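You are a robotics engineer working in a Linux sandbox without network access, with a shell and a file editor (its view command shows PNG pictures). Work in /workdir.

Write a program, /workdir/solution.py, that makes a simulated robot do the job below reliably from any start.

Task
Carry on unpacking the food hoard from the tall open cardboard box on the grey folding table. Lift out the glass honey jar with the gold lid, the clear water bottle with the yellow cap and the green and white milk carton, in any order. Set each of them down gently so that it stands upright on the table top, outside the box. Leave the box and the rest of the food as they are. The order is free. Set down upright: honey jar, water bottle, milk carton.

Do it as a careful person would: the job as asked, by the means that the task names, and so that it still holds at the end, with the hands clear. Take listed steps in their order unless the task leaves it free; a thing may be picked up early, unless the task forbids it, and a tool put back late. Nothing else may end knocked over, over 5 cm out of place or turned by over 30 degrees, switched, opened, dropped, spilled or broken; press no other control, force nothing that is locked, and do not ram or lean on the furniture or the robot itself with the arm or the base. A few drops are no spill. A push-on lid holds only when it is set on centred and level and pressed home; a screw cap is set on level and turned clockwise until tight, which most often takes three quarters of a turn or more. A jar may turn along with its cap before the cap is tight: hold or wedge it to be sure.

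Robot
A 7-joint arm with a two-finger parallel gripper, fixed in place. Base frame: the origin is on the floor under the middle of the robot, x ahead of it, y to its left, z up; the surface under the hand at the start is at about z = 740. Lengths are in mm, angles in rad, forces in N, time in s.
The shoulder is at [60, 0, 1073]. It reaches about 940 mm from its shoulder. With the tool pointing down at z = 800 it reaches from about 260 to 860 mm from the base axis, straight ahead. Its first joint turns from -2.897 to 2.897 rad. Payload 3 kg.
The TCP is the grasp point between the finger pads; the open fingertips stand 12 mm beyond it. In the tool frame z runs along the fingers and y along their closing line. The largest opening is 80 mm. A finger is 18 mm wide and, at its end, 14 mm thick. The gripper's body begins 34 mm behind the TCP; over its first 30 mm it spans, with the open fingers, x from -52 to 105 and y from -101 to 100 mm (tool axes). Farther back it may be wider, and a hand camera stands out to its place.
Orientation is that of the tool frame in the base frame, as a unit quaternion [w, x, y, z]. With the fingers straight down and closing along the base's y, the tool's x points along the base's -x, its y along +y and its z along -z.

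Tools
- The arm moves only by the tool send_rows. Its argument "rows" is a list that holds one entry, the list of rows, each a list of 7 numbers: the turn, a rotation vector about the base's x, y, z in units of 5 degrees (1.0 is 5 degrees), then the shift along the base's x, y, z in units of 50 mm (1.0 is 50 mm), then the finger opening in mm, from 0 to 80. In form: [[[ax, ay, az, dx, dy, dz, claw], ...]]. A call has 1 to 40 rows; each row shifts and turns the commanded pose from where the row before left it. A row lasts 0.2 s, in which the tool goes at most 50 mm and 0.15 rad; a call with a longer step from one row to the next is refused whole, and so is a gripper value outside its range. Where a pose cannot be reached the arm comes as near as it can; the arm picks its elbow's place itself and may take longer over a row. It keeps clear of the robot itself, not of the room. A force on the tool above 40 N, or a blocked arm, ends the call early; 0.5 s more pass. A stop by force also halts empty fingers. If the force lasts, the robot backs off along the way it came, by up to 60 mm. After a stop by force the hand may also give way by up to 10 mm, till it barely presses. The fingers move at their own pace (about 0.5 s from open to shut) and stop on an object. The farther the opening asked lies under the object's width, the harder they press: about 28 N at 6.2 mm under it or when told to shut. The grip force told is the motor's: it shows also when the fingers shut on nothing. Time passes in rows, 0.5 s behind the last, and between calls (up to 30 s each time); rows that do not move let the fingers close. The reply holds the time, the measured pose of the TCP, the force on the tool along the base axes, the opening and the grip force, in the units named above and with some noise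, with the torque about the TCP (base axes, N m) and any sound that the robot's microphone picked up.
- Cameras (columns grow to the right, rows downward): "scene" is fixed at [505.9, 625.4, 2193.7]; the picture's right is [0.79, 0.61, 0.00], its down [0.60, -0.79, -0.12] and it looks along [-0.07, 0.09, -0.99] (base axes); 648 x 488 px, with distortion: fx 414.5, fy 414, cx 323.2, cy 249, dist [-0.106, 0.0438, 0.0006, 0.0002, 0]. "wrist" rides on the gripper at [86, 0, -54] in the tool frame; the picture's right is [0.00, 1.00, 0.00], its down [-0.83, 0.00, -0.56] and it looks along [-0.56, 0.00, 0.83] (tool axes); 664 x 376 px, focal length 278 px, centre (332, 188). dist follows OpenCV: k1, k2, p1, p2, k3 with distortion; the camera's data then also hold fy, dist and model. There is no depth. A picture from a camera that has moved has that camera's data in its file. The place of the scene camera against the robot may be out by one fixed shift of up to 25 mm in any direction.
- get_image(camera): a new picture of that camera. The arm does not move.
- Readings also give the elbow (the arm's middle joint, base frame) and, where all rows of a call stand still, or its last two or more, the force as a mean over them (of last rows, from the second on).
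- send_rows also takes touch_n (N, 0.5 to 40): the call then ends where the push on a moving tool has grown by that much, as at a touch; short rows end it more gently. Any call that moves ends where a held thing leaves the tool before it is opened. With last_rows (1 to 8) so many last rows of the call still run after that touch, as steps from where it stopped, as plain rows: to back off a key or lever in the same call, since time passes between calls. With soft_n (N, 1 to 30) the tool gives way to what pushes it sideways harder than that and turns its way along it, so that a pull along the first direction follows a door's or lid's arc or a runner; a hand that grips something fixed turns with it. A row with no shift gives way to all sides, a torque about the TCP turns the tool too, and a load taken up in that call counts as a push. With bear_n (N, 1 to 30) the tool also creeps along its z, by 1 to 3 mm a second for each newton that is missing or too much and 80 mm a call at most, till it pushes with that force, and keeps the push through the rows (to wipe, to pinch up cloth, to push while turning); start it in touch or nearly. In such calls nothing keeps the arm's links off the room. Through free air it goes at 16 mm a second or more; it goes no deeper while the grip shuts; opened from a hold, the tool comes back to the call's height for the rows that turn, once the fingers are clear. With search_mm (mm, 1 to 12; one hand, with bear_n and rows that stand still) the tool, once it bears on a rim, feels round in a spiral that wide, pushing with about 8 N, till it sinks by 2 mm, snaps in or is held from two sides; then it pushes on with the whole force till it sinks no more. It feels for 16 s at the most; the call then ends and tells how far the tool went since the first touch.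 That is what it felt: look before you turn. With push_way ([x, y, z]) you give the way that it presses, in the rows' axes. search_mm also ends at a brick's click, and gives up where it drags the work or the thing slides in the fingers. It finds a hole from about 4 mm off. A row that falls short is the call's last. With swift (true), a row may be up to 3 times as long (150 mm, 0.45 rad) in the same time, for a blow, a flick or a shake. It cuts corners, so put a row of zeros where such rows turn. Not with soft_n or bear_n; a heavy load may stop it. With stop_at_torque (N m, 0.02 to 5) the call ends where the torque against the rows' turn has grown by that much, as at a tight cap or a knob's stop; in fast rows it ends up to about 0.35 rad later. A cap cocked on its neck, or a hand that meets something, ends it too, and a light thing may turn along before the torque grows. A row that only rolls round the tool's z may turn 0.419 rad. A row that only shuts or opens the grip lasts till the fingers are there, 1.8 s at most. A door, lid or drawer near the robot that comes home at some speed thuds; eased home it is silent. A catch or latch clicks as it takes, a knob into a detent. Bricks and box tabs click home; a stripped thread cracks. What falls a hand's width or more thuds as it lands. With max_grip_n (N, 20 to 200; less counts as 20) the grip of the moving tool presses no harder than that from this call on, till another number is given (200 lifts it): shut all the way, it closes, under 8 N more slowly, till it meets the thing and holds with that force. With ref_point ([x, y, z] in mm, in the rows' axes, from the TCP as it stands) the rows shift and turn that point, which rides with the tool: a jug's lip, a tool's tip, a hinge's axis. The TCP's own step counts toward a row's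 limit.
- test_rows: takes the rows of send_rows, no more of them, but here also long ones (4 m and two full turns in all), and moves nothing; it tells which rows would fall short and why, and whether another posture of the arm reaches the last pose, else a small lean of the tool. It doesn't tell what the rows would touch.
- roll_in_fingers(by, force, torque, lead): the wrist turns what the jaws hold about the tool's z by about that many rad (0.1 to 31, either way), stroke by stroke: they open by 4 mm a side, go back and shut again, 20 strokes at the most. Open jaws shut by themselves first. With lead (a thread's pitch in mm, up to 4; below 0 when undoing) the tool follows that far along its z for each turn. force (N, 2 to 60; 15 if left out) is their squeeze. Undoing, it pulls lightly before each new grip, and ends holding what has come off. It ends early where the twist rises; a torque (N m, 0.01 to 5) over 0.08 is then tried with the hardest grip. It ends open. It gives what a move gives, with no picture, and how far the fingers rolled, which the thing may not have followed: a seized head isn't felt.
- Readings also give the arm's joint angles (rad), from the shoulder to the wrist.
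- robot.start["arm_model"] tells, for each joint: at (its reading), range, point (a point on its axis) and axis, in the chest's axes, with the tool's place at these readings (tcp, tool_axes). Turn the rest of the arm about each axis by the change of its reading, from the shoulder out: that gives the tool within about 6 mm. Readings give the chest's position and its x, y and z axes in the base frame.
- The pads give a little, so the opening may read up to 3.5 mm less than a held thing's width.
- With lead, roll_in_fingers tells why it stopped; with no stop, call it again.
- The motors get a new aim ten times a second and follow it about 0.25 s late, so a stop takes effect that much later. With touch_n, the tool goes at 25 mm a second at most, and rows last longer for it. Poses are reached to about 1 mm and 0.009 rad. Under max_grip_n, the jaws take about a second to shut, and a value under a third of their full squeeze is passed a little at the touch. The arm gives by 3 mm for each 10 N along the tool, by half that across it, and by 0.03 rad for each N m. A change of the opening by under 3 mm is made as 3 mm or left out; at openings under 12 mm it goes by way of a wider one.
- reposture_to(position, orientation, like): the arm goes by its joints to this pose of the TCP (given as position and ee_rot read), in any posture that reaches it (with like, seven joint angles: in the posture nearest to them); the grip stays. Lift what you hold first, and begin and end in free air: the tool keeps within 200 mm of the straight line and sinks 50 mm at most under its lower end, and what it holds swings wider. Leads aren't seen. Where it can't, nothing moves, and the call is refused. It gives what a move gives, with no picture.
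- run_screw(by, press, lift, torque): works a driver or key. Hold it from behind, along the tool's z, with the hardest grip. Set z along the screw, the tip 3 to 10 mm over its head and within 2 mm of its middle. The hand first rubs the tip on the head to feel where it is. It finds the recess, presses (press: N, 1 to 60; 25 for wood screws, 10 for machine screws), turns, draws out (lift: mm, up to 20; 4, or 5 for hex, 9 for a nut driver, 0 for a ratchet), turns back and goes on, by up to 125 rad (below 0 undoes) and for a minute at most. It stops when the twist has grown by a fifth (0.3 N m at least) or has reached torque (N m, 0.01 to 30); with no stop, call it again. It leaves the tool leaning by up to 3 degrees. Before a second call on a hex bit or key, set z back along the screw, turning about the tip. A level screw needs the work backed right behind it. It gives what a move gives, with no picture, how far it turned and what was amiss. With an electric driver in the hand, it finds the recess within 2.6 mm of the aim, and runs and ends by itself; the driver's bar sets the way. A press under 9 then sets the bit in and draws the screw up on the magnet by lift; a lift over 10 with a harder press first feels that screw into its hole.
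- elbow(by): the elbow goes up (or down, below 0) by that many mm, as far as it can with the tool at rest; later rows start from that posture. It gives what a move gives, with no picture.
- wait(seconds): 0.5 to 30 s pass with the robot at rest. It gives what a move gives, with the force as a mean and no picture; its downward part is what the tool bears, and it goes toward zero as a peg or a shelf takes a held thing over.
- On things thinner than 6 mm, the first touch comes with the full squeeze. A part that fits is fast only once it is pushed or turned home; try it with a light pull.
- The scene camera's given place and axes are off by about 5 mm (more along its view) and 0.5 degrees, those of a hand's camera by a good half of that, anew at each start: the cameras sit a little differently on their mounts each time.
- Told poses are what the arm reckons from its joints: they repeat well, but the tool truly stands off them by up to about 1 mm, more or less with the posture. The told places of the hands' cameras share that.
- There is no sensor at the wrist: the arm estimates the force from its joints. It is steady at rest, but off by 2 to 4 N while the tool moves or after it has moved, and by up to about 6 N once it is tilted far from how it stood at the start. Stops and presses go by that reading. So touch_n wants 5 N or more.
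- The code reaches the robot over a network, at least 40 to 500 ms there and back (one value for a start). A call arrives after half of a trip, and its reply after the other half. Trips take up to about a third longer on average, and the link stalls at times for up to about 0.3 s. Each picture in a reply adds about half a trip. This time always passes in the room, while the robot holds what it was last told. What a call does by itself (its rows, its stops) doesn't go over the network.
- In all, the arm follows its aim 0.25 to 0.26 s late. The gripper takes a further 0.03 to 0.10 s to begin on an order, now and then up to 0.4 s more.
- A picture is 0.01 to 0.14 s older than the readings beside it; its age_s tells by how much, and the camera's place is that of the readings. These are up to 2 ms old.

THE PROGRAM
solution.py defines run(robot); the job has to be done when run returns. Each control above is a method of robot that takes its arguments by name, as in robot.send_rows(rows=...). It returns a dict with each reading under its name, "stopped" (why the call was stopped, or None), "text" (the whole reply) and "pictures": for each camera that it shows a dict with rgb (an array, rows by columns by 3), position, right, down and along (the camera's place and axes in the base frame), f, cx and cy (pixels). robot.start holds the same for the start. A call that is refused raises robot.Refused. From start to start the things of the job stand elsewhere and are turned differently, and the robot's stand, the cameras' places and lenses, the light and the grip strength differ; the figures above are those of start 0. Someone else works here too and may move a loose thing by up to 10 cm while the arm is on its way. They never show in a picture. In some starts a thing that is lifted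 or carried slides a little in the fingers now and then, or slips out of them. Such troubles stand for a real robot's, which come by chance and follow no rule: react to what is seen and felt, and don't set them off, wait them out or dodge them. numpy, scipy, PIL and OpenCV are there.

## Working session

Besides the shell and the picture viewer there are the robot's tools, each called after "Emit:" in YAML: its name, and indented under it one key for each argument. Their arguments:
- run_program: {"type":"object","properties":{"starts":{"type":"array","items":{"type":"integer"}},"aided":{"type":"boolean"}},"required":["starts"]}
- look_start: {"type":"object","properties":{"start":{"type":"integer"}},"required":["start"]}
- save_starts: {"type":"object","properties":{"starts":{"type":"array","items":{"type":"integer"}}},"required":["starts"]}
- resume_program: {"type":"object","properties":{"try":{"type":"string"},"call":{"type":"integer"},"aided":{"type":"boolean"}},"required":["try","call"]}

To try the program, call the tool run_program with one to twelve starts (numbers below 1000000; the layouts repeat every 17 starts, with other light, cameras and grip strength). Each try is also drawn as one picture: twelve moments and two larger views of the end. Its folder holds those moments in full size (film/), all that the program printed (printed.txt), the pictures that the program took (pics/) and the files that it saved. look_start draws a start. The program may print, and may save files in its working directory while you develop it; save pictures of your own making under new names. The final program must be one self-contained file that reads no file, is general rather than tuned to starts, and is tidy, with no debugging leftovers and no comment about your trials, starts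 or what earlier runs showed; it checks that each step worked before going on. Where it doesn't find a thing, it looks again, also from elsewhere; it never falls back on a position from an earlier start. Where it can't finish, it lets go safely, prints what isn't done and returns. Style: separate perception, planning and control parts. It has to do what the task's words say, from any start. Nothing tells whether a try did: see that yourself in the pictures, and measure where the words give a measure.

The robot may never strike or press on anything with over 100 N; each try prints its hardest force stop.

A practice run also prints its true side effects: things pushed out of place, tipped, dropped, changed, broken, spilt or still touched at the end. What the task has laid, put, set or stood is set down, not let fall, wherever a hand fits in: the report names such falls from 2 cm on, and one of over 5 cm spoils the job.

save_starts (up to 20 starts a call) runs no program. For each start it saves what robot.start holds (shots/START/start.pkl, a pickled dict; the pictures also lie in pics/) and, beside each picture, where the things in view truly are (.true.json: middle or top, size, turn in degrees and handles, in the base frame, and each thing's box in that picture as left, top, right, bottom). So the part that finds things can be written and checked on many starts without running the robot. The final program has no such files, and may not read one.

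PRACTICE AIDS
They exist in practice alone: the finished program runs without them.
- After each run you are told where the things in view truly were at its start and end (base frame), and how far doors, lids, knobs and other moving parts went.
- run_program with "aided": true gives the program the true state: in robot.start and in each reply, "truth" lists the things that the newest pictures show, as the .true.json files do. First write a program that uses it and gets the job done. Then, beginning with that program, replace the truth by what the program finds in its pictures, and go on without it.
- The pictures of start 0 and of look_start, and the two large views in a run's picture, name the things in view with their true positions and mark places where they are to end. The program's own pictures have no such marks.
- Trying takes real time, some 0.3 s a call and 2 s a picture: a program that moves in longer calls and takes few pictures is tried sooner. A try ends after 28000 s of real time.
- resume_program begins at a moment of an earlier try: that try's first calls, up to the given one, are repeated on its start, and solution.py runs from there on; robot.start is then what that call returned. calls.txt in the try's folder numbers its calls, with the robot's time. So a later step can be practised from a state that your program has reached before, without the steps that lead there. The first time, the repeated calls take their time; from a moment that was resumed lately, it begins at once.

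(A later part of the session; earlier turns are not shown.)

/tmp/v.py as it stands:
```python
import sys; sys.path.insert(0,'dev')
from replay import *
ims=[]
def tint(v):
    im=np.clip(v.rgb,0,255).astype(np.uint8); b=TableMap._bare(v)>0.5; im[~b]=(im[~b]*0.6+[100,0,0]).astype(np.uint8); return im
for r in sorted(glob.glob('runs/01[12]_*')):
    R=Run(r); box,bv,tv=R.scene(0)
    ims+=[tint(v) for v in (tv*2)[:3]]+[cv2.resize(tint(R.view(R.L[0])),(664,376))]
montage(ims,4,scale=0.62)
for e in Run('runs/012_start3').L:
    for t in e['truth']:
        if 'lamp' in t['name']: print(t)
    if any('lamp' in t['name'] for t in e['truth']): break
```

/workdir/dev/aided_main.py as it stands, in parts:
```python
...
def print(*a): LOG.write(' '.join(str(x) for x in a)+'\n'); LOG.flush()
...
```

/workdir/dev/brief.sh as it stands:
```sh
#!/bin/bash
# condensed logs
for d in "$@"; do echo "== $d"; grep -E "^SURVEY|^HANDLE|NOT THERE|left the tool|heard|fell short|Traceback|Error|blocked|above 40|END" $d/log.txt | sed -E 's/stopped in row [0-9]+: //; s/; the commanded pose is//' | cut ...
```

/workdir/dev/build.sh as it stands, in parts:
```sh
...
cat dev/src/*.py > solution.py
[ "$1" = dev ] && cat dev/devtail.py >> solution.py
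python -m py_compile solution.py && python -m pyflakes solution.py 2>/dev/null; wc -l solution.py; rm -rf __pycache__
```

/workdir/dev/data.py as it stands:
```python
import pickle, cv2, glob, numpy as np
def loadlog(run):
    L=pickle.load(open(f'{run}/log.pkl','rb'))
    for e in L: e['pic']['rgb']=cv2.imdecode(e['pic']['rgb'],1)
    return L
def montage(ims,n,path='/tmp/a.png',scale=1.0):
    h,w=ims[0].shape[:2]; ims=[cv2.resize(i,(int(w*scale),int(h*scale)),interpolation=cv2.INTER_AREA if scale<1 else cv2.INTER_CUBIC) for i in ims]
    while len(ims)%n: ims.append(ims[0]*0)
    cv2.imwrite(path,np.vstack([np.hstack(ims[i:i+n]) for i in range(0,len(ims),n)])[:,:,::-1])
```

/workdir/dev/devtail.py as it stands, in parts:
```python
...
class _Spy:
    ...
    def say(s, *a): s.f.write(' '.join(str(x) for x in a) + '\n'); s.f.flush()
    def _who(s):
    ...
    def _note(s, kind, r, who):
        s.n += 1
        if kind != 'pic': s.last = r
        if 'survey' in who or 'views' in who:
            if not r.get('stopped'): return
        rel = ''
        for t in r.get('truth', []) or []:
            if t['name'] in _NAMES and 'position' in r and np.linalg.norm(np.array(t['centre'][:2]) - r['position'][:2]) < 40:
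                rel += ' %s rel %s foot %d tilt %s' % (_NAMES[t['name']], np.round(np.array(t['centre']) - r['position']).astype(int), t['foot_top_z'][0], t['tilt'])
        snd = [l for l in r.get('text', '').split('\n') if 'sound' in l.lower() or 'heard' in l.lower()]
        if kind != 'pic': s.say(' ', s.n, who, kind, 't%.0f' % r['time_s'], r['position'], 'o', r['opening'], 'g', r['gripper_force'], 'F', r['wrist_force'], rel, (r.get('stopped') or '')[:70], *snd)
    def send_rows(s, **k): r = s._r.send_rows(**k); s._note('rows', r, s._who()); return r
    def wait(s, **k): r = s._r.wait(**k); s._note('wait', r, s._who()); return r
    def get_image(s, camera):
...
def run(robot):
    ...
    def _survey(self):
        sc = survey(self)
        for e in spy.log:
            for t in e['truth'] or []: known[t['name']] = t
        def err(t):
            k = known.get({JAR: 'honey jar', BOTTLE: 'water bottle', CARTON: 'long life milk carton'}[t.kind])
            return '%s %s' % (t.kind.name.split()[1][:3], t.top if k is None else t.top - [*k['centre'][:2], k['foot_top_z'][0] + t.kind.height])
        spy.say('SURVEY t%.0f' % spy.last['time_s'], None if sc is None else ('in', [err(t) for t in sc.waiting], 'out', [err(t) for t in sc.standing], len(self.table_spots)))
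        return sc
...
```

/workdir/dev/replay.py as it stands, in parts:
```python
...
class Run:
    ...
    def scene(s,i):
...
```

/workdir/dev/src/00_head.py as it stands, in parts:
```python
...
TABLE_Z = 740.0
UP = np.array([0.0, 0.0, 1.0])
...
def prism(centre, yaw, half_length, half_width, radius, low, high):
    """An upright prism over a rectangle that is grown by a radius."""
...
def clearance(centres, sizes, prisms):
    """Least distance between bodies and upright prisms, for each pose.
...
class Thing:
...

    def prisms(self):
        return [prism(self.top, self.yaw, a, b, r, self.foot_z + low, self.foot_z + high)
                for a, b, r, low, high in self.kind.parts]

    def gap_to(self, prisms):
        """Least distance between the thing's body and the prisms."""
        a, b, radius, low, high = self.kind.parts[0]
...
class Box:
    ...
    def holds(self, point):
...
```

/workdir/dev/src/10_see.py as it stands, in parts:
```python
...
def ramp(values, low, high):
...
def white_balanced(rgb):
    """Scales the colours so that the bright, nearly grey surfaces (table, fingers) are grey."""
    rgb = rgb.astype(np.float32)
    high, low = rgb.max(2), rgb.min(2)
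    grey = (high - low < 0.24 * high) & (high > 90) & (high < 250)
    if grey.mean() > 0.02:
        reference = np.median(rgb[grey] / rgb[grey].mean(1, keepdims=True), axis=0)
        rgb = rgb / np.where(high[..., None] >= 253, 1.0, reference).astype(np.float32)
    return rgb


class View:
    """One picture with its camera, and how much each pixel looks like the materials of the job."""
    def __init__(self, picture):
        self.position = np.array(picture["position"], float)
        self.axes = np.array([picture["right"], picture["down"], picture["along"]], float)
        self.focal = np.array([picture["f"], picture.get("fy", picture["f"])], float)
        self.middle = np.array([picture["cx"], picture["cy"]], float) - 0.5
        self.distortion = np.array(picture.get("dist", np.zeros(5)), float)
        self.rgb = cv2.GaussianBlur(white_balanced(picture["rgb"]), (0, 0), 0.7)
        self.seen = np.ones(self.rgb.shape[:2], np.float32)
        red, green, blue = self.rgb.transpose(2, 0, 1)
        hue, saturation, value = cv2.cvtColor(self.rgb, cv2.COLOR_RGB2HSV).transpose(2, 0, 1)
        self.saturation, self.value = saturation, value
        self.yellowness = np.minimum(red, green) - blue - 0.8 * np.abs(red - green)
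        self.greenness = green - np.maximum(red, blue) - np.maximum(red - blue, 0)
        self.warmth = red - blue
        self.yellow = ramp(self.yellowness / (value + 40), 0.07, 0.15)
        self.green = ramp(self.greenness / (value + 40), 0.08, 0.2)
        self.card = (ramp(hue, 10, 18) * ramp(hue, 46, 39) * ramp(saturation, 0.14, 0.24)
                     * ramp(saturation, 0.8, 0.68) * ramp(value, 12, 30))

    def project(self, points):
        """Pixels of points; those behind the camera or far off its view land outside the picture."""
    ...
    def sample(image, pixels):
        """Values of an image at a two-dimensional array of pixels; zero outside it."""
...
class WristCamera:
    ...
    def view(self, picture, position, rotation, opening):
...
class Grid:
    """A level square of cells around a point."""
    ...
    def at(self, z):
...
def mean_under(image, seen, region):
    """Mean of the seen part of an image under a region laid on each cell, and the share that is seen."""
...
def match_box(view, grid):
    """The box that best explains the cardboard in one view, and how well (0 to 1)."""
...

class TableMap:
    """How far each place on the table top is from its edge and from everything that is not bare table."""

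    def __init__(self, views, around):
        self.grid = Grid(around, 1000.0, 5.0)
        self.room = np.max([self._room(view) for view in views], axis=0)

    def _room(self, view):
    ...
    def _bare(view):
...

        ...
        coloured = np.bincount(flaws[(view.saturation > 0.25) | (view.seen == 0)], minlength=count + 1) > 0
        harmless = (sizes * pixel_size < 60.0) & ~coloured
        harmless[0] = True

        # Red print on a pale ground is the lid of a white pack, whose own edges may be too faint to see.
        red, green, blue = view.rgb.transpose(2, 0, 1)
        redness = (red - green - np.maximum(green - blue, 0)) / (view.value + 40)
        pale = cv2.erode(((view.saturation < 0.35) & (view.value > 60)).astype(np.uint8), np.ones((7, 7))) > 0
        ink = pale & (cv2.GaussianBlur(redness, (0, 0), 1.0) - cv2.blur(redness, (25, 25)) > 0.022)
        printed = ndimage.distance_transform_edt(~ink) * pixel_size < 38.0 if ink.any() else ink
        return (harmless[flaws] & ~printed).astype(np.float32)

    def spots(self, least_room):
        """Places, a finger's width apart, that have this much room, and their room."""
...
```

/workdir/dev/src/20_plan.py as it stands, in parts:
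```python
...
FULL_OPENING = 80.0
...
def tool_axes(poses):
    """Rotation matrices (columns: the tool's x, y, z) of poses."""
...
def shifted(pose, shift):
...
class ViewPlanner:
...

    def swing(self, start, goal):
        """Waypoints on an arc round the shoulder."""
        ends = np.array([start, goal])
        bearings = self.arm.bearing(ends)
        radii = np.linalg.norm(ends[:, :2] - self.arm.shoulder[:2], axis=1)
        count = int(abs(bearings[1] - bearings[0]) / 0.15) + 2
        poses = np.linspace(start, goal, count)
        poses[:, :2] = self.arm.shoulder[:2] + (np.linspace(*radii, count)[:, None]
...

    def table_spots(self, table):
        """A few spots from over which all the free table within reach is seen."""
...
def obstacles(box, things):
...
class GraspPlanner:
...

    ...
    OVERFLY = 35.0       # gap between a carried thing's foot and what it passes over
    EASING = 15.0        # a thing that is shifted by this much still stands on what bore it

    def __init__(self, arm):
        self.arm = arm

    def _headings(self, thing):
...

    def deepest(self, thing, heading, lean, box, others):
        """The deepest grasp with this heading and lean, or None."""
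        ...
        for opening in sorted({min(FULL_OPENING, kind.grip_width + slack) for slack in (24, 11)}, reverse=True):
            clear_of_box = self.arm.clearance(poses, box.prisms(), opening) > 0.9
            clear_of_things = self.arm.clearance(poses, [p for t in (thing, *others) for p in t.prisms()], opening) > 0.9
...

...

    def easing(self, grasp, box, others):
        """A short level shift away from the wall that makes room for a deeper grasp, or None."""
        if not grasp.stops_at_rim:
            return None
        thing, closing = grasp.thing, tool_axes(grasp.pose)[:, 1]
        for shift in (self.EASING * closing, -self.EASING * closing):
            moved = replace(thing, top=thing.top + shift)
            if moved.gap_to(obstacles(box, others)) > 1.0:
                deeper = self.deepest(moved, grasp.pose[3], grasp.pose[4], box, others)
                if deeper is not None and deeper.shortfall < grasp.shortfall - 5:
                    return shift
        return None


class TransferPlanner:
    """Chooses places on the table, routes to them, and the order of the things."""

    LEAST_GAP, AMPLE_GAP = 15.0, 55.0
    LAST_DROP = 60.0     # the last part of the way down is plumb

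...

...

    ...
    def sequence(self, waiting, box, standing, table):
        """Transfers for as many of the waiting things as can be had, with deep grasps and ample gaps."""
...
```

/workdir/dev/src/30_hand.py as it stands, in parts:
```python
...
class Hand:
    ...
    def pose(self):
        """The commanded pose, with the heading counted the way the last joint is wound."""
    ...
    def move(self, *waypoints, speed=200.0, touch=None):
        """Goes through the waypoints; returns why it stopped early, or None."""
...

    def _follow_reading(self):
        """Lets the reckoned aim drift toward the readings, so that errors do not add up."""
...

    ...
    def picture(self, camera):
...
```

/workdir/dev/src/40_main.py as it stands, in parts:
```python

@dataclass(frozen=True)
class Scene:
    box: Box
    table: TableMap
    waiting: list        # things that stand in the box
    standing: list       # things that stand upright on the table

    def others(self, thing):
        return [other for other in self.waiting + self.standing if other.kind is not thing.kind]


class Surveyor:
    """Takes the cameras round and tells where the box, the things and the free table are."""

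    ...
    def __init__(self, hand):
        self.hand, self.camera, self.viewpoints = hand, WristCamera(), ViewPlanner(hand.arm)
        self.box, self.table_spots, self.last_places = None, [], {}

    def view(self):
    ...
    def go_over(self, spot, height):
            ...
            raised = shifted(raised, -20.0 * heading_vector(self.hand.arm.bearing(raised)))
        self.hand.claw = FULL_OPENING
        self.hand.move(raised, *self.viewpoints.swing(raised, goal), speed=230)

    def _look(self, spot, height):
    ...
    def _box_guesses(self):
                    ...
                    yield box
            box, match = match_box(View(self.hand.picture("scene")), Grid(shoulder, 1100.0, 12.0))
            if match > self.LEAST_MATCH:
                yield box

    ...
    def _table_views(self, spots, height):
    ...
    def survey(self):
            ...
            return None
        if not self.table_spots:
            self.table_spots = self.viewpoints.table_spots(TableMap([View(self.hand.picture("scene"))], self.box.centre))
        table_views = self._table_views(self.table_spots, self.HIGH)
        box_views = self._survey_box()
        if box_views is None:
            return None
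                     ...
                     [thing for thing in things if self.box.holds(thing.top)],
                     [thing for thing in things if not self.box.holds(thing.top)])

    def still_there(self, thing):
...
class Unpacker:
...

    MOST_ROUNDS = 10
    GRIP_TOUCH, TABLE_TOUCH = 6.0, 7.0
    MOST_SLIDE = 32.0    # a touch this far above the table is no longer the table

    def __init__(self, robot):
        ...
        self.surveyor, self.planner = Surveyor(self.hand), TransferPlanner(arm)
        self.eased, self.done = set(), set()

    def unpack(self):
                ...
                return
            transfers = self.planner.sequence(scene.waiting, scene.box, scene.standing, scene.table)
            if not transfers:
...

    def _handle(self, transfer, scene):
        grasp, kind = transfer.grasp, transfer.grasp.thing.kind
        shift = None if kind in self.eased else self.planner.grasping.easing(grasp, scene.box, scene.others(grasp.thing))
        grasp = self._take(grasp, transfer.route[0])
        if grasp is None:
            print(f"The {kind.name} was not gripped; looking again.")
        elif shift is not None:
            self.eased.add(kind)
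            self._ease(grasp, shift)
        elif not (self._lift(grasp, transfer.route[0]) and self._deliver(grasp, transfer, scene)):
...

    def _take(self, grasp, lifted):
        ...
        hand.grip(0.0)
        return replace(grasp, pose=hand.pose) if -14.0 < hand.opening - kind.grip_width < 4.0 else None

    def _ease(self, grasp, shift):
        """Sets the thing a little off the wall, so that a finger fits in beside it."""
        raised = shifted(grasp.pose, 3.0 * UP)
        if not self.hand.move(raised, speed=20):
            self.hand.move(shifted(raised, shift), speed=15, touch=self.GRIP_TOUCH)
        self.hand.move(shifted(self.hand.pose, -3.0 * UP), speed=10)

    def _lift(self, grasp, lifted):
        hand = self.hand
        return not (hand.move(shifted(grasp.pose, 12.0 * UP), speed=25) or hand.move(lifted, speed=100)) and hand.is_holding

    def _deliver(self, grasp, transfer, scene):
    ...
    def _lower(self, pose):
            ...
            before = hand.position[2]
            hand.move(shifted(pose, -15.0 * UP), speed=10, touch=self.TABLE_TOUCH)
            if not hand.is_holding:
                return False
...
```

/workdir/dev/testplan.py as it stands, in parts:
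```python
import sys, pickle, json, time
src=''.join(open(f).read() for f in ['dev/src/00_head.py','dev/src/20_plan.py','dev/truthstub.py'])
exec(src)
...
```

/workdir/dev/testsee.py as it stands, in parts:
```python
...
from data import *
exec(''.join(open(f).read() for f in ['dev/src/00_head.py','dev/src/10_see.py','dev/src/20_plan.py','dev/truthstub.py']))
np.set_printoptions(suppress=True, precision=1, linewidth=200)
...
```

View /tmp/a.png

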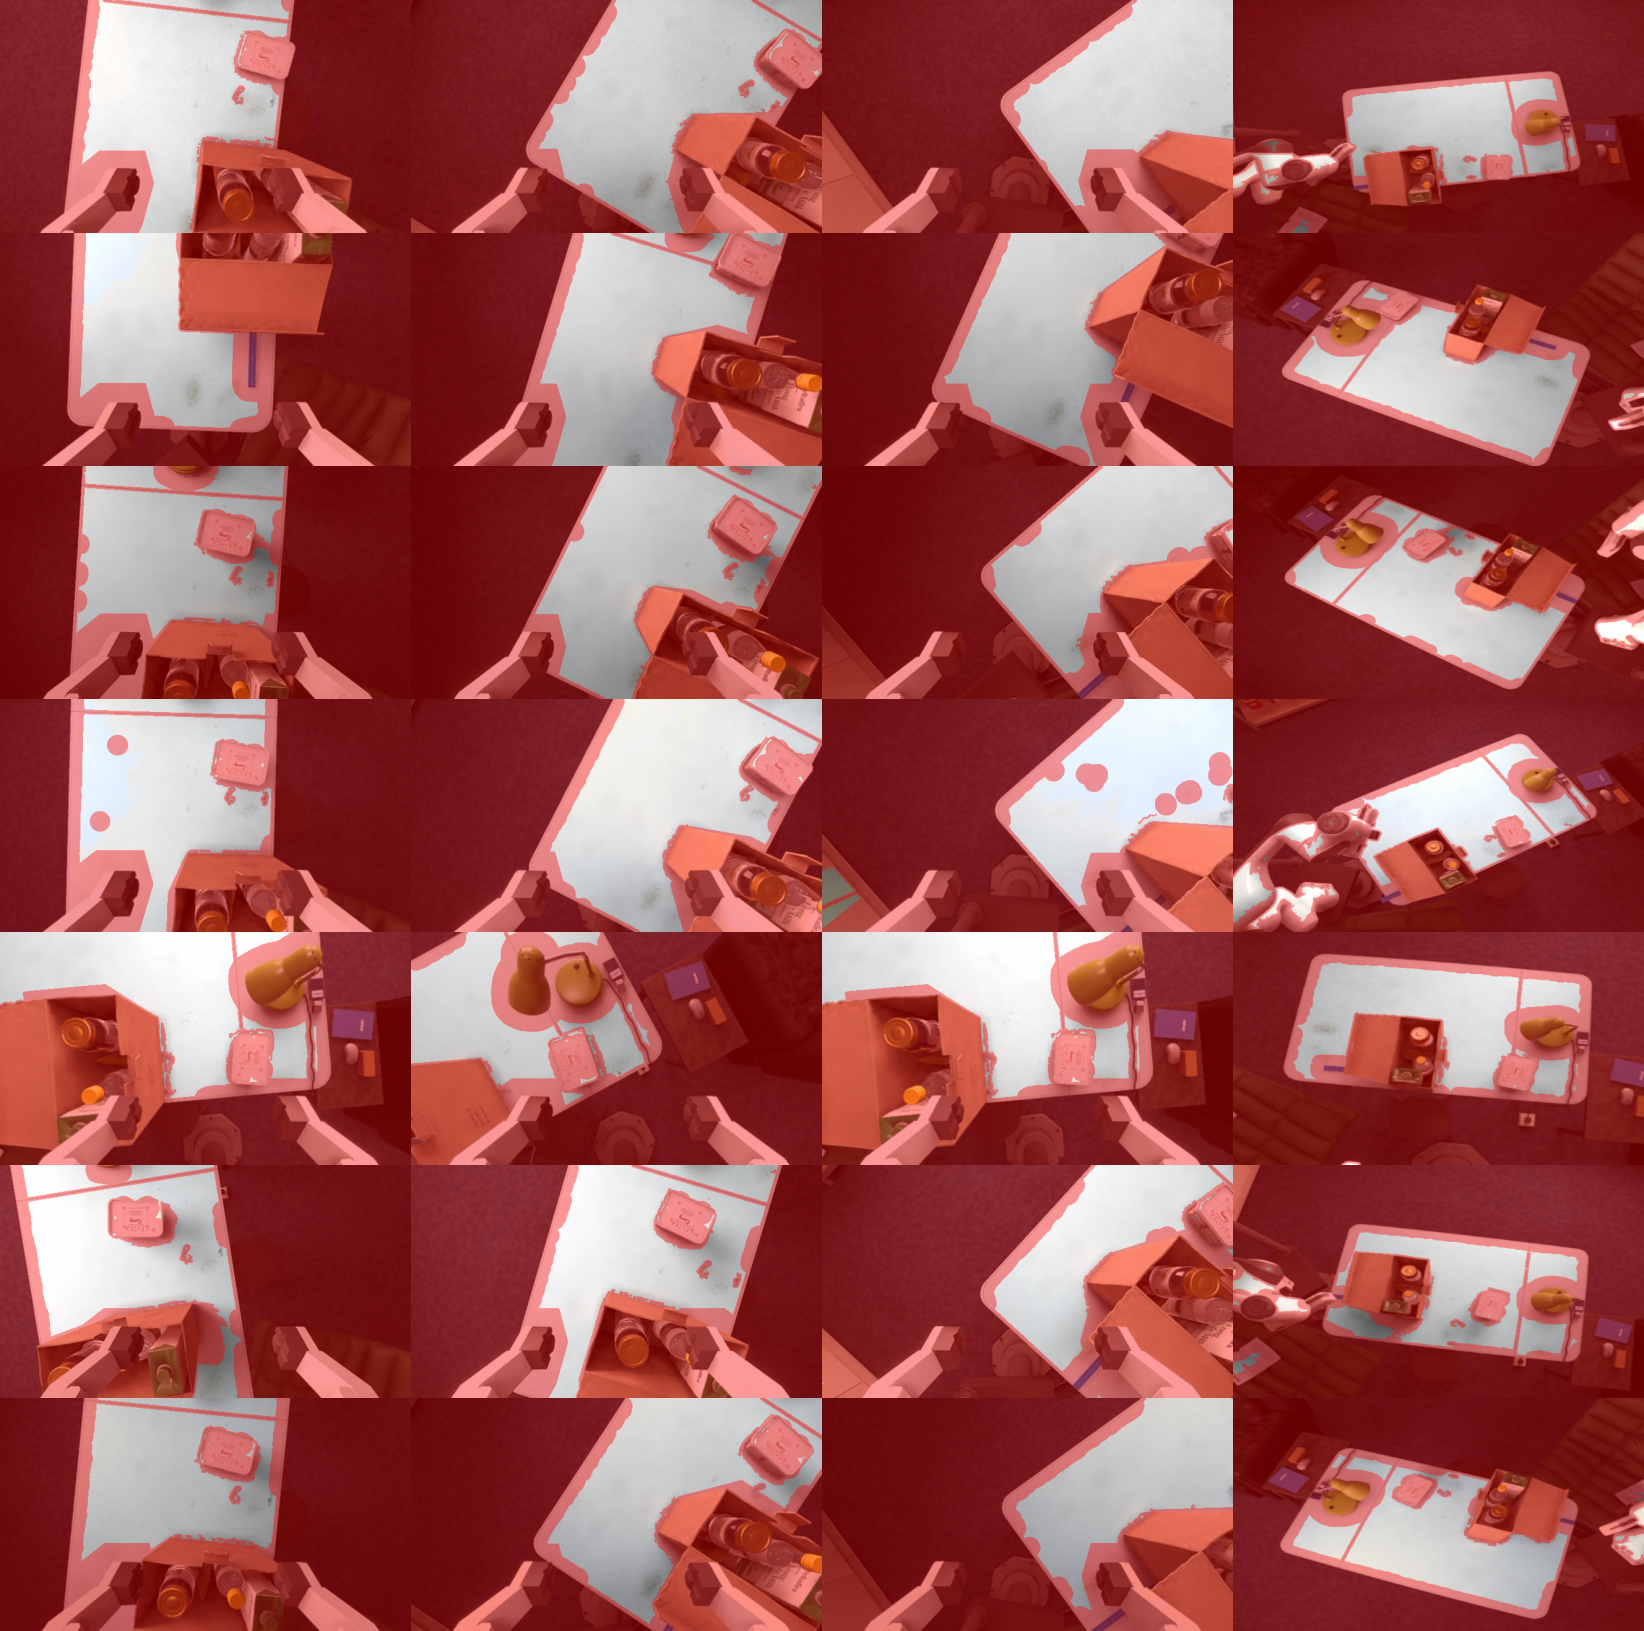

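```bash
cd /workdir; python - <<'E'
s=open('dev/src/10_see.py').read()
s=s.replace("        rgb = rgb / np.where(high[..., None] >= 253, 1.0, reference).astype(np.float32)\n","        rgb = np.minimum(rgb / reference, 255 / reference.max()).astype(np.float32)\n")
old=s[s.index("        red, green, blue = view.rgb.transpose(2, 0, 1)\n        redness"):s.index("        return (harmless[flaws] & ~printed)")]
new='''        red, green, blue = view.rgb.transpose(2, 0, 1)
        redness = (red - green - np.maximum(green - blue, 0)) / (view.value + 40)
        pale = cv2.erode(((view.saturation < 0.35) & (view.value > 60)).astype(np.float32), np.ones((7, 7)))
        ink = pale * (redness - np.maximum(mean_under(redness, pale, np.ones((25, 25)))[0], 0) > 0.02)
        patch = int(30.0 / pixel_size) | 1
        ink = (ink > 0) & (cv2.blur(ink, (patch, patch)) > 0.06)
        printed = ndimage.distance_transform_edt(~ink) * pixel_size < 38.0 if ink.any() else ink
'''
s=s.replace(old,new).replace("sizes * pixel_size < 60.0","sizes * pixel_size < 90.0")
open('dev/src/10_see.py','w').write(s)
E
sed -i '/^for e in Run/,$d' /tmp/v.py; python /tmp/v.py; python dev/testsee.py | cut -c1-11,28-200
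```

```text
008_start0  box 0.82 [-0.3 -0.  -0.6] 0.1 | [ 0.4 -0.5 -0.7] 0.98  | [ 0.1 -0.7 -0.3] 0.93  | [-0.2  0.4  0.1] 0.99 0.0 |  1.2s
008_start1  box 0.82 [ 0.3 -0.3 -0.8] -0.1 | [ 0.4 -0.8 -1.3] 0.88  | [ 0.  -0.9 -0.9] 0.91  | [ 0.1  0.5 -0.9] 0.99 0.1 |  1.2s
008_start6  box 0.79 [ 0.2  0.8 -1.2] 0.0 | [ 0.1  0.2 -2.3] 0.96  | [-0.4 -0.1 -1. ] 0.93  | [-0.4  1.7 -1.1] 0.98 0.1 |  1.3s
009_start0  box 0.82 [-0.3  0.  -0.2] 0.1 | [ 0.4 -0.5 -1.1] 0.97  | [-0.1 -0.5 -0.1] 0.94  | [-0.4  0.6  0.1] 1.00 0.0 |  1.3s
009_start2  box 0.82 [ 0.3 -1.  -0.9] -0.2 | [-0.  -1.6 -0. ] 0.94  | [-0.2 -1.8 -0.2] 0.96  | [-0.2  0.1 -0.5] 0.99 -0.1 |  1.4s
009_start4  box 0.79 [ 0.4 -1.4  0.3] -0.3 | [ 0.5 -0.5  1.2] 0.94  | [ 0.1 -1.2  0.5] 0.97  | [ 0.1 -0.1  0.7] 1.00 0.1 |  2.2s
009_start5  box 0.80 [-1.5 -0.1 -1.1] -0.2 | [-0.9  0.5 -0.8] 0.97  | [-1.   0.1 -0. ] 0.92  | [-1.4  0.8  0.7] 1.00 -0.1 |  2.1s
009_start6  box 0.79 [ 0.4  1.1 -1.3] 0.0 | [ 0.2  0.8 -2.4] 0.92  | [-0.3  0.3 -0.9] 0.92  | [-0.4  2.  -1.1] 0.99 0.0 |  2.2s
009_start7  box 0.79 [-0.7 -0.5 -1.5] 0.1 | [-0.3 -0.4  0.5] 0.90  | [-0.9 -1.6  2.8] 0.89  | [-1.1  0.6  2.7] 0.97 0.3 |  2.2s
```

View /tmp/a.png

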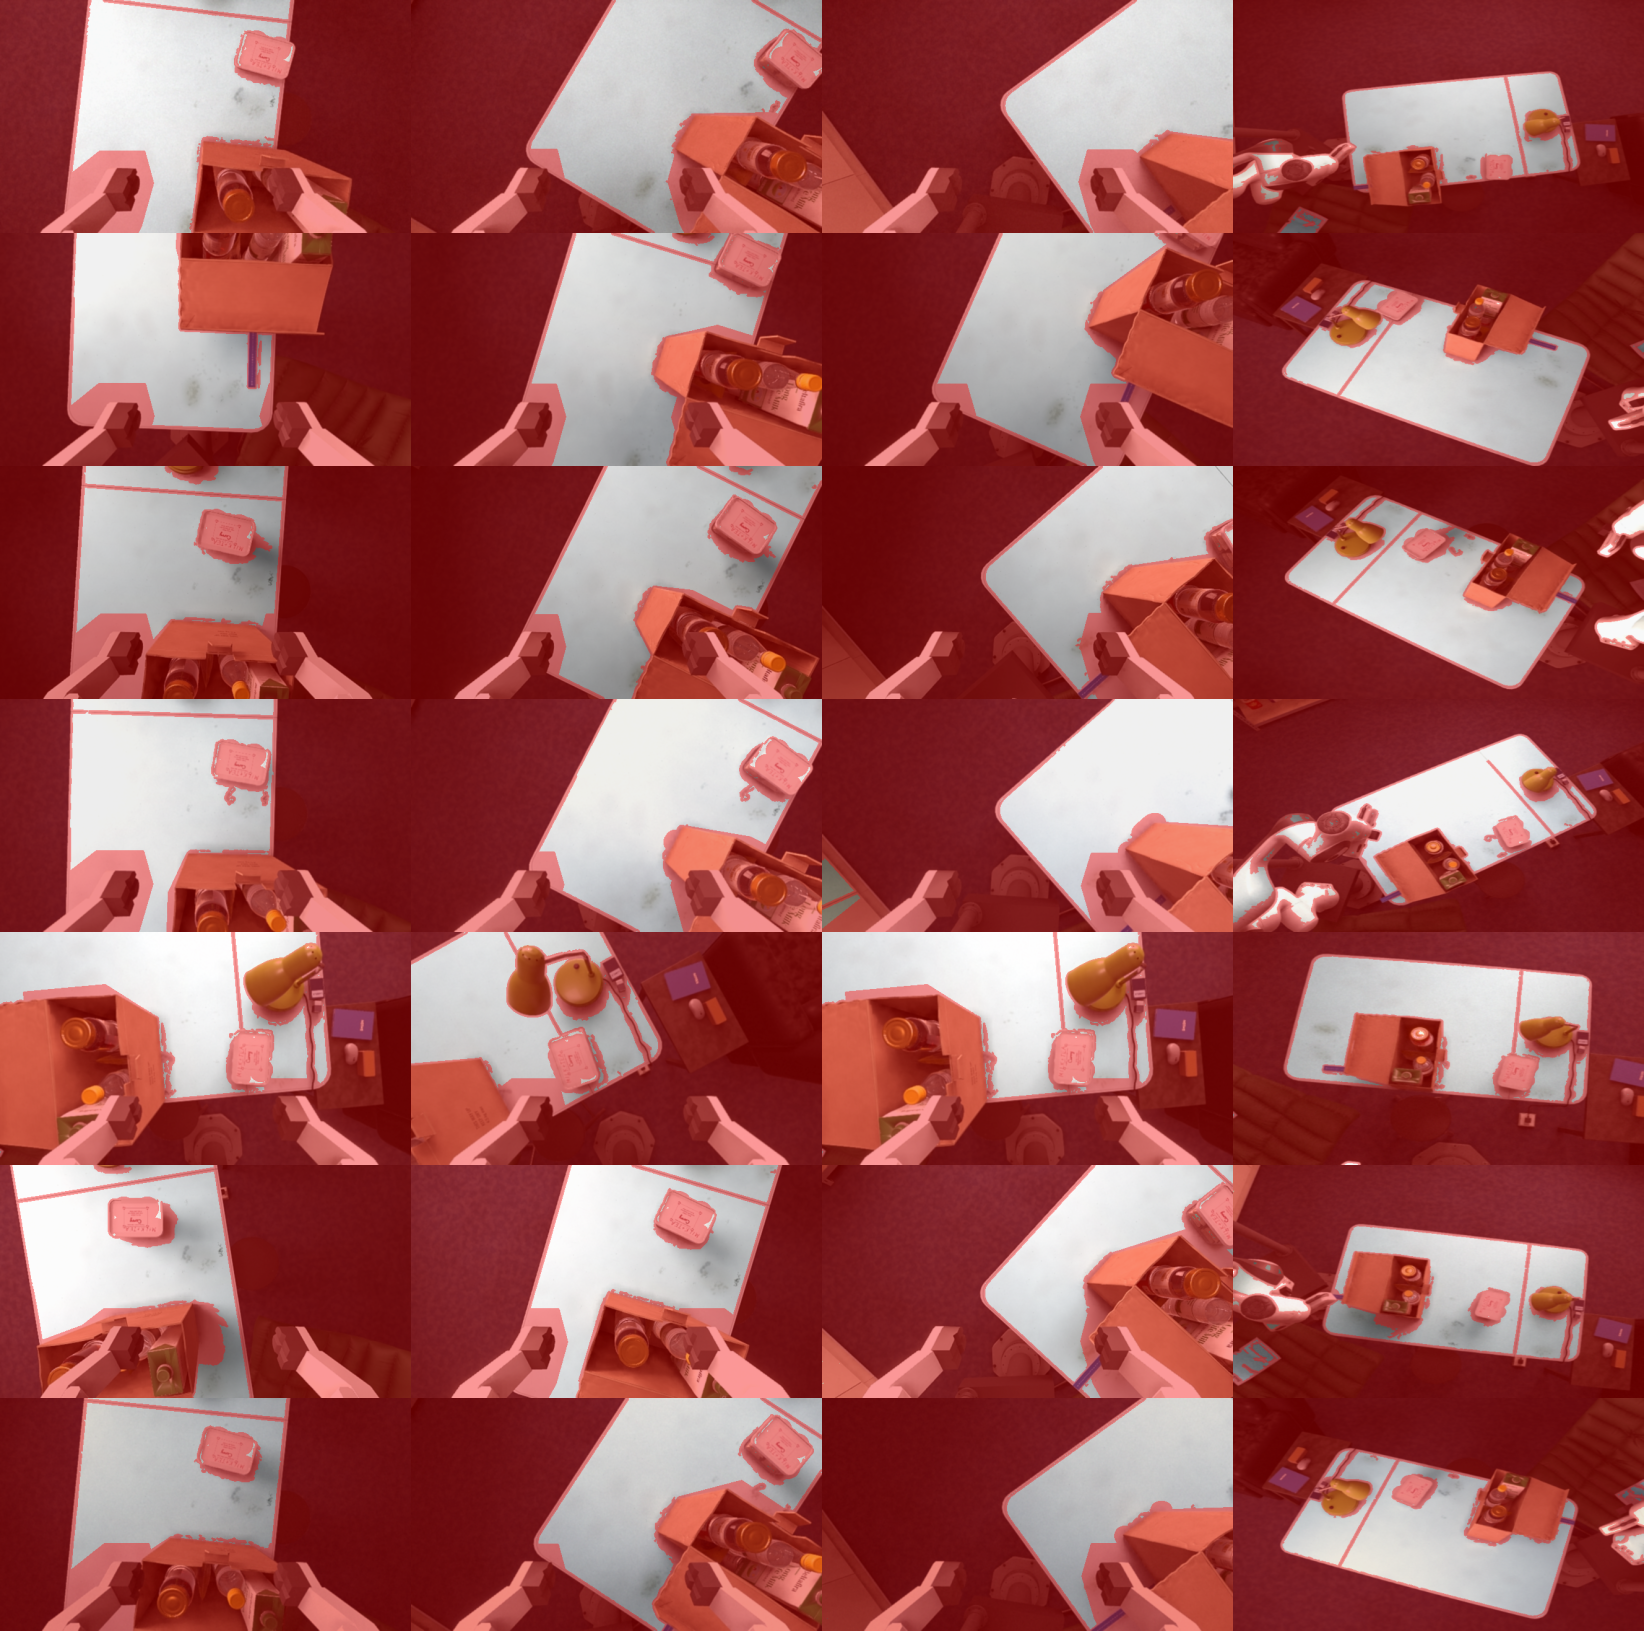

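```bash
cd /workdir; python - <<'E'
s=open('dev/src/00_head.py').read()
s=s.replace('''    def prisms(self):
        w, n, t, rim = self.HALF_WIDTH, self.HALF_LENGTH, self.WALL / 2, self.centre[2]
        floor = rim - self.HEIGHT
        slabs = [(w - t, 0, t, n, floor, rim), (t - w, 0, t, n, floor, rim),
                 (0, n - t, w, t, floor, rim), (0, t - n, w, t, floor, rim),
''','''    def prisms(self, padding=0.0):
        """The walls, thickened outward by a padding, the lid and the flaps."""
        w, n, rim = self.HALF_WIDTH, self.HALF_LENGTH, self.centre[2]
        t, floor = (self.WALL + padding) / 2, rim - self.HEIGHT
        inset = self.WALL - t
        slabs = [(w - inset, 0, t, n, floor, rim), (inset - w, 0, t, n, floor, rim),
                 (0, n - inset, w, t, floor, rim), (0, inset - n, w, t, floor, rim),
''')
s=s.replace('''@dataclass(frozen=True)
class Box:''','''@dataclass(frozen=True)
class Clutter:
    """Something on the table that is only to be kept clear of."""
    top: np.ndarray
    radius: float
    height: float

    def prisms(self):
        return [prism(self.top, 0.0, 0, 0, self.radius, self.top[2] - self.height, self.top[2])]


@dataclass(frozen=True)
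class Box:''')
open('dev/src/00_head.py','w').write(s)

s=open('dev/src/10_see.py').read()
s=s.replace('''        self.card = (ramp(hue''','''        self.lime = ramp(hue, 60, 68) * ramp(hue, 112, 100) * ramp(saturation, 0.35, 0.45) * ramp(value, 15, 30)
        self.card = (ramp(hue''')
s=s.replace("        self.warmth = red - blue\n","")
s=s.replace('''class TableMap:''','''def find_lamp(views, around):
    """Upright cylinders round the space that looks lime green in all the views that show it."""
    grid, heights = Grid(around, 900.0, 20.0), TABLE_Z + np.arange(20.0, 420.0, 25.0)
    limes = [cv2.dilate(view.lime, np.ones((13, 13))) for view in views]
    clutter = []
    for z in heights:
        pixels = [view.project(grid.at(z)) for view in views]
        seen = np.array([view.sample(view.seen, spots) > 0.9 for view, spots in zip(views, pixels)])
        lime = np.array([view.sample(image, spots) > 0.5 for view, image, spots in zip(views, limes, pixels)])
        parts, count = ndimage.label((seen.sum(0) > 1) & (lime | ~seen).all(0))
        for cells in (grid.xy[parts == label] for label in range(1, count + 1)):
            if len(cells) >= 12:
                centre, radius = cv2.minEnclosingCircle(cells.astype(np.float32))
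                clutter.append(Clutter(np.array([*centre, z + 12.5]), radius, 25.0))
    return clutter


class TableMap:''')
open('dev/src/10_see.py','w').write(s)

s=open('dev/src/20_plan.py').read()
s=s.replace("clear_of_box = self.arm.clearance(poses, box.prisms(), opening) > 0.9","clear_of_box = self.arm.clearance(poses, box.prisms(padding=20.0), opening) > 0.9")
old=s[s.index("    def easing(self"):s.index("class TransferPlanner")]
new='''    def easing(self, grasp, box, others):
        """A short level shift away from the wall that makes room for a deeper grasp, or None."""
        if not grasp.stops_at_rim:
            return None
        thing, inward = grasp.thing, tool_axes(grasp.pose)[:, 1]
        inward = inward * np.sign(np.dot(inward, box.centre - thing.top))
        origin = self._packed_at.setdefault(thing.kind, thing.top)
        shift = inward * (self.EASING - np.dot(thing.top - origin, inward))
        moved = replace(thing, top=thing.top + shift)
        if np.dot(shift, inward) < 2.0 or moved.gap_to(obstacles(box, others)) < 1.0:
            return None
        deeper = self.deepest(moved, grasp.pose[3], grasp.pose[4], box, others)
        return shift if deeper is not None and deeper.shortfall < grasp.shortfall - 5 else None


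'''
s=s.replace(old,new)
s=s.replace('''    EASING = 15.0        # a thing that is shifted by this much still stands on what bore it

    def __init__(self, arm):
        self.arm = arm
''','''    EASING = 15.0        # a thing that is shifted by this much in all still stands on what bore it

    def __init__(self, arm):
        self.arm = arm
        self._packed_at = {}
''')
s=s.replace("LAST_DROP = 60.0 ","LAST_DROP = 38.0 ")
s=s.replace('''    def swing(self, start, goal):
        """Waypoints on an arc round the shoulder."""
        ends = np.array([start, goal])
        bearings = self.arm.bearing(ends)
        radii = np.linalg.norm(ends[:, :2] - self.arm.shoulder[:2], axis=1)
        count = int(abs(bearings[1] - bearings[0]) / 0.15) + 2
''','''    def swing(self, start, goal, step):
        """Waypoints on an arc round the shoulder, at most a step of bearing apart."""
        ends = np.array([start, goal])
        bearings = self.arm.bearing(ends)
        radii = np.linalg.norm(ends[:, :2] - self.arm.shoulder[:2], axis=1)
        count = int(abs(bearings[1] - bearings[0]) / step) + 2
''')
open('dev/src/20_plan.py','w').write(s)

s=open('dev/src/30_hand.py').read()
s=s.replace('''    def _follow_reading(self):''','''    def repose(self, pose):
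        """Goes to a pose by the joints, ending with the elbow straight up; returns whether it got there."""
        turn, joints = Rotation.from_matrix(tool_axes(pose)), self.reading["joint angles"]
        bearing = self.arm.bearing(pose)
        like = [bearing, joints[1], 0.0, joints[3], 0.0, joints[5], bearing - np.pi - pose[3]]
        try:
            self.reading = self.robot.reposture_to(position=pose[:3].tolist(), orientation=np.roll(turn.as_quat(), 1).tolist(),
                                                   like=[float(angle) for angle in like])
        except self.robot.Refused:
            return False
        self._aim, self._aim_turn = self.position, self.rotation
        return not self.reading["stopped"]

    def _follow_reading(self):''')
open('dev/src/30_hand.py','w').write(s)

s=open('dev/src/40_main.py').read()
s=s.replace('''    standing: list       # things that stand upright on the table

    def others(self, thing):
        return [other for other in self.waiting + self.standing if other.kind is not thing.kind]
''','''    standing: list       # things that stand upright on the table
    clutter: list

    def others(self, thing):
        return [other for other in self.waiting + self.standing if other.kind is not thing.kind] + self.clutter
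''')
s=s.replace('''        self.hand.claw = FULL_OPENING
        self.hand.move(raised, *self.viewpoints.swing(raised, goal), speed=230)
''','''        if start[2] < self.CLEAR_Z - 10.0 or self.hand.claw != FULL_OPENING:
            self.hand.claw = FULL_OPENING
            self.hand.move(raised)
        if not all(self.hand.repose(pose) for pose in self.viewpoints.swing(raised, goal, 1.0)):
            self.hand.move(*self.viewpoints.swing(self.hand.pose, goal, 0.15))
''')
s=s.replace('''        if not self.table_spots:
            self.table_spots = self.viewpoints.table_spots(TableMap([View(self.hand.picture("scene"))], self.box.centre))
        table_views = self._table_views(self.table_spots, self.HIGH)
''','''        if not self.table_spots:
            self.room_views.append(View(self.hand.picture("scene")))
            self.table_spots = self.viewpoints.table_spots(TableMap(self.room_views, self.box.centre))
        table_views = self._table_views(self.table_spots, self.HIGH)
''')
s=s.replace('''                     [thing for thing in things if not self.box.holds(thing.top)])
''','''                     [thing for thing in things if not self.box.holds(thing.top)],
                     find_lamp(table_views + self.room_views[:1], self.box.centre))
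''')
s=s.replace('''        self.box, self.table_spots, self.last_places = None, [], {}
''','''        self.box, self.room_views, self.table_spots, self.last_places = None, [], [], {}
''')
s=s.replace('''            box, match = match_box(View(self.hand.picture("scene")), Grid(shoulder, 1100.0, 12.0))
''','''            self.room_views.append(View(self.hand.picture("scene")))
            box, match = match_box(self.room_views[-1], Grid(shoulder, 1100.0, 12.0))
''')
s=s.replace("self.planner.sequence(scene.waiting, scene.box, scene.standing, scene.table)","self.planner.sequence(scene.waiting, scene.box, scene.standing + scene.clutter, scene.table)")
s=s.replace('''        shift = None if kind in self.eased else self.planner.grasping.easing(grasp, scene.box, scene.others(grasp.thing))
''','''        shift = self.planner.grasping.easing(grasp, scene.box, scene.others(grasp.thing))
''')
s=s.replace('''        elif shift is not None:
            self.eased.add(kind)
''','''        elif shift is not None and self.easings < self.MOST_EASINGS:
            self.easings += 1
''')
s=s.replace("self.eased, self.done = set(), set()","self.easings, self.done = 0, set()")
s=s.replace("    MOST_ROUNDS = 10\n    GRIP_TOUCH, TABLE_TOUCH = 6.0, 7.0","    MOST_ROUNDS, MOST_EASINGS = 12, 3\n    GRIP_TOUCH, TABLE_TOUCH, LIFT_TOUCH = 6.0, 7.0, 16.0")
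s=s.replace("if -14.0 < hand.opening - kind.grip_width < 4.0 else None","if -14.0 < hand.opening - kind.grip_width < 1.0 else None")
s=s.replace('''        raised = shifted(grasp.pose, 3.0 * UP)
        if not self.hand.move(raised, speed=20):
            self.hand.move(shifted(raised, shift), speed=15, touch=self.GRIP_TOUCH)
        self.hand.move(shifted(self.hand.pose, -3.0 * UP), speed=10)
''','''        raised = shifted(grasp.pose, 6.0 * UP)
        if not self.hand.move(raised, speed=20, touch=self.LIFT_TOUCH):
            self.hand.move(shifted(raised, shift), speed=15, touch=self.GRIP_TOUCH)
        self.hand.move(shifted(self.hand.pose, (grasp.pose[2] - self.hand.pose[2]) * UP), speed=10, touch=self.TABLE_TOUCH)
''')
s=s.replace('''        return not (hand.move(shifted(grasp.pose, 12.0 * UP), speed=25) or hand.move(lifted, speed=100)) and hand.is_holding
''','''        stopped = hand.move(shifted(grasp.pose, 12.0 * UP), speed=25, touch=self.LIFT_TOUCH) or hand.move(lifted, speed=100)
        return not stopped and hand.is_holding
''')
s=s.replace("speed=10, touch=self.TABLE_TOUCH)\n            if not hand.is_holding","speed=12, touch=self.TABLE_TOUCH)\n            if not hand.is_holding")
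open('dev/src/40_main.py','w').write(s)

s=open('dev/devtail.py').read()
s=s.replace("    def wait(s,","    def reposture_to(s, **k):\n        try: r = s._r.reposture_to(**k)\n        except s.Refused as e: s.say('REFUSED', e); raise\n        s._note('repose', r, s._who()); return r\n    def wait(s,")
s=s.replace("            if not r.get('stopped'): return","            if not r.get('stopped'): return")
s=s.replace("'F', r['wrist_force'], rel,","'F', r['wrist_force'], 'q3 %.1f' % r['joint angles'][2], rel,")
s=s.replace("len(self.table_spots)))","len(self.table_spots), 'lamp', len(sc.clutter)))")
open('dev/devtail.py','w').write(s)
E
sed -i 's/fell short|/fell short|REFUSED|/' dev/brief.sh; dev/build.sh dev; cat > /tmp/v.py <<'E'
import sys; sys.path.insert(0,'dev')
from replay import *
for r in sorted(glob.glob('runs/01[12]_*')):
    R=Run(r); box,bv,tv=R.scene(0); t=time.time(); c=find_lamp(tv+[R.view(R.L[0])],box.centre); print(r,'%.1f'%(time.time()-t),[(*x.top.astype(int).tolist(),int(x.radius)) for x in c])
E
python /tmp/v.py; python dev/testplan.py | cut -c1-200
```

```text
1348 solution.py
runs/011_start0 0.1 []
runs/012_start1 0.2 []
runs/012_start10 0.1 [(1281, 155, 772, 60), (1241, 135, 822, 60)]
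runs/012_start13 0.1 []
runs/012_start3 0.1 [(-280, -967, 772, 120), (-274, -964, 797, 116), (-267, -954, 822, 105), (-260, -957, 847, 111), (-258, -947, 872, 112), (-247, -937, 897, 104), (-230, -927, 922, 100), (-220, -917, 947, 92), (-210, -917, 972, 84), (-205, -913, 997, 78), (-220, -897, 1022, 78), (-220, -887, 1047, 70)]
runs/012_start5 0.1 []
runs/012_start8 0.1 []
0 5.3s bot l5 h-30 z1049 ->[360 680] D743 m46 s0 | jar l0 h0 z1035 ->[160 720] D726 m46 s0 | car l0 h14 z1043R ->[240 600] D626 m41 s14
1 2.1s jar l25 h0 z1041 ->[280 700] D733 m32 s7 | bot l45 h0 z1054 ->[400 740] D814 m29 s5 | car l40 h12 z1046R ->[280 520] D564 m31 s18
2 5.2s jar l5 h-15 z1034 ->[-280  580] D672 m45 s0 | bot l20 h-15 z1052 ->[-280  740] D814 m36 s3 | car l15 h8 z1044R ->[-380  500] D666 m36 s16
3 4.1s jar l25 h0 z1041 ->[-300 -700] D787 m28 s7 | bot l30 h0 z1049 ->[-100 -860] D874 m30 s0 | car l0 h-106 z1043R ->[  20 -780] D781 m19 s14
4 5.0s jar l0 h14 z1035 ->[ 60 560] D560 m37 s0 | bot l15 h15 z1049 ->[220 780] D796 m44 s0 | car l0 h1 z1043R ->[120 680] D682 m39 s14
5 3.7s jar l0 h14 z1035 ->[ 60 560] D560 m43 s0 | bot l15 h15 z1049 ->[260 780] D805 m41 s0 | car l0 h1 z1043R ->[160 660] D667 m33 s14
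6 2.8s jar l30 h0 z1041 ->[320 700] D746 m32 s7 | bot l45 h0 z1054 ->[200 720] D733 m27 s5 | car l35 h9 z1046R ->[400 340] D480 m34 s18
7 5.0s jar l0 h-29 z1035 ->[160 740] D746 m47 s0 | bot l15 h0 z1050 ->[280 780] D810 m41 s1 | car l5 h4 z1043R ->[140 600] D605 m38 s15
8 5.1s jar l0 h-29 z1035 ->[160 740] D746 m48 s0 | bot l5 h0 z1049 ->[300 760] D796 m44 s0 | car l0 h5 z1043R ->[120 580] D583 m39 s14
9 5.2s jar l0 h-15 z1035 ->[280 720] D752 m47 s0 | bot l20 h0 z1051 ->[400 700] D778 m39 s2 | car l15 h14 z1044R ->[240 560] D588 m37 s16
10 4.5s jar l0 h-29 z1035 ->[680 380] D727 m48 s0 | bot l0 h0 z1050 ->[780 300] D780 m47 s0 | car l0 h9 z1043R ->[520 340] D572 m39 s14
11 4.2s jar l0 h-14 z1035 ->[180 720] D729 m46 s0 | bot l5 h0 z1049 ->[320 700] D746 m46 s0 | car l0 h11 z1043R ->[200 560] D577 m40 s14
12 5.8s jar l0 h-29 z1035 ->[680 400] D737 m48 s0 | bot l0 h-29 z1050 ->[760 300] D761 m47 s0 | car l0 h9 z1043R ->[540 340] D588 m40 s14
13 5.8s jar l0 h-15 z1035 ->[380 680] D751 m49 s0 | bot l0 h-14 z1050 ->[260 720] D747 m45 s0 | car l0 h16 z1043R ->[240 540] D569 m40 s14
14 5.0s jar l0 h-14 z1035 ->[280 720] D752 m47 s0 | bot l15 h-30 z1050 ->[400 700] D778 m40 s1 | car l5 h15 z1043R ->[260 560] D594 m39 s15
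15 4.9s jar l15 h0 z1039 ->[-260  580] D662 m36 s5 | bot l30 h0 z1052 ->[-300  700] D787 m34 s3 | car l25 h8 z1045R ->[-380  520] D681 m34 s17
16 4.9s jar l15 h0 z1039 ->[220 740] D757 m36 s5 | bot l30 h0 z1052 ->[340 780] D828 m34 s3 | car l25 h9 z1045R ->[200 580] D596 m34 s17
```

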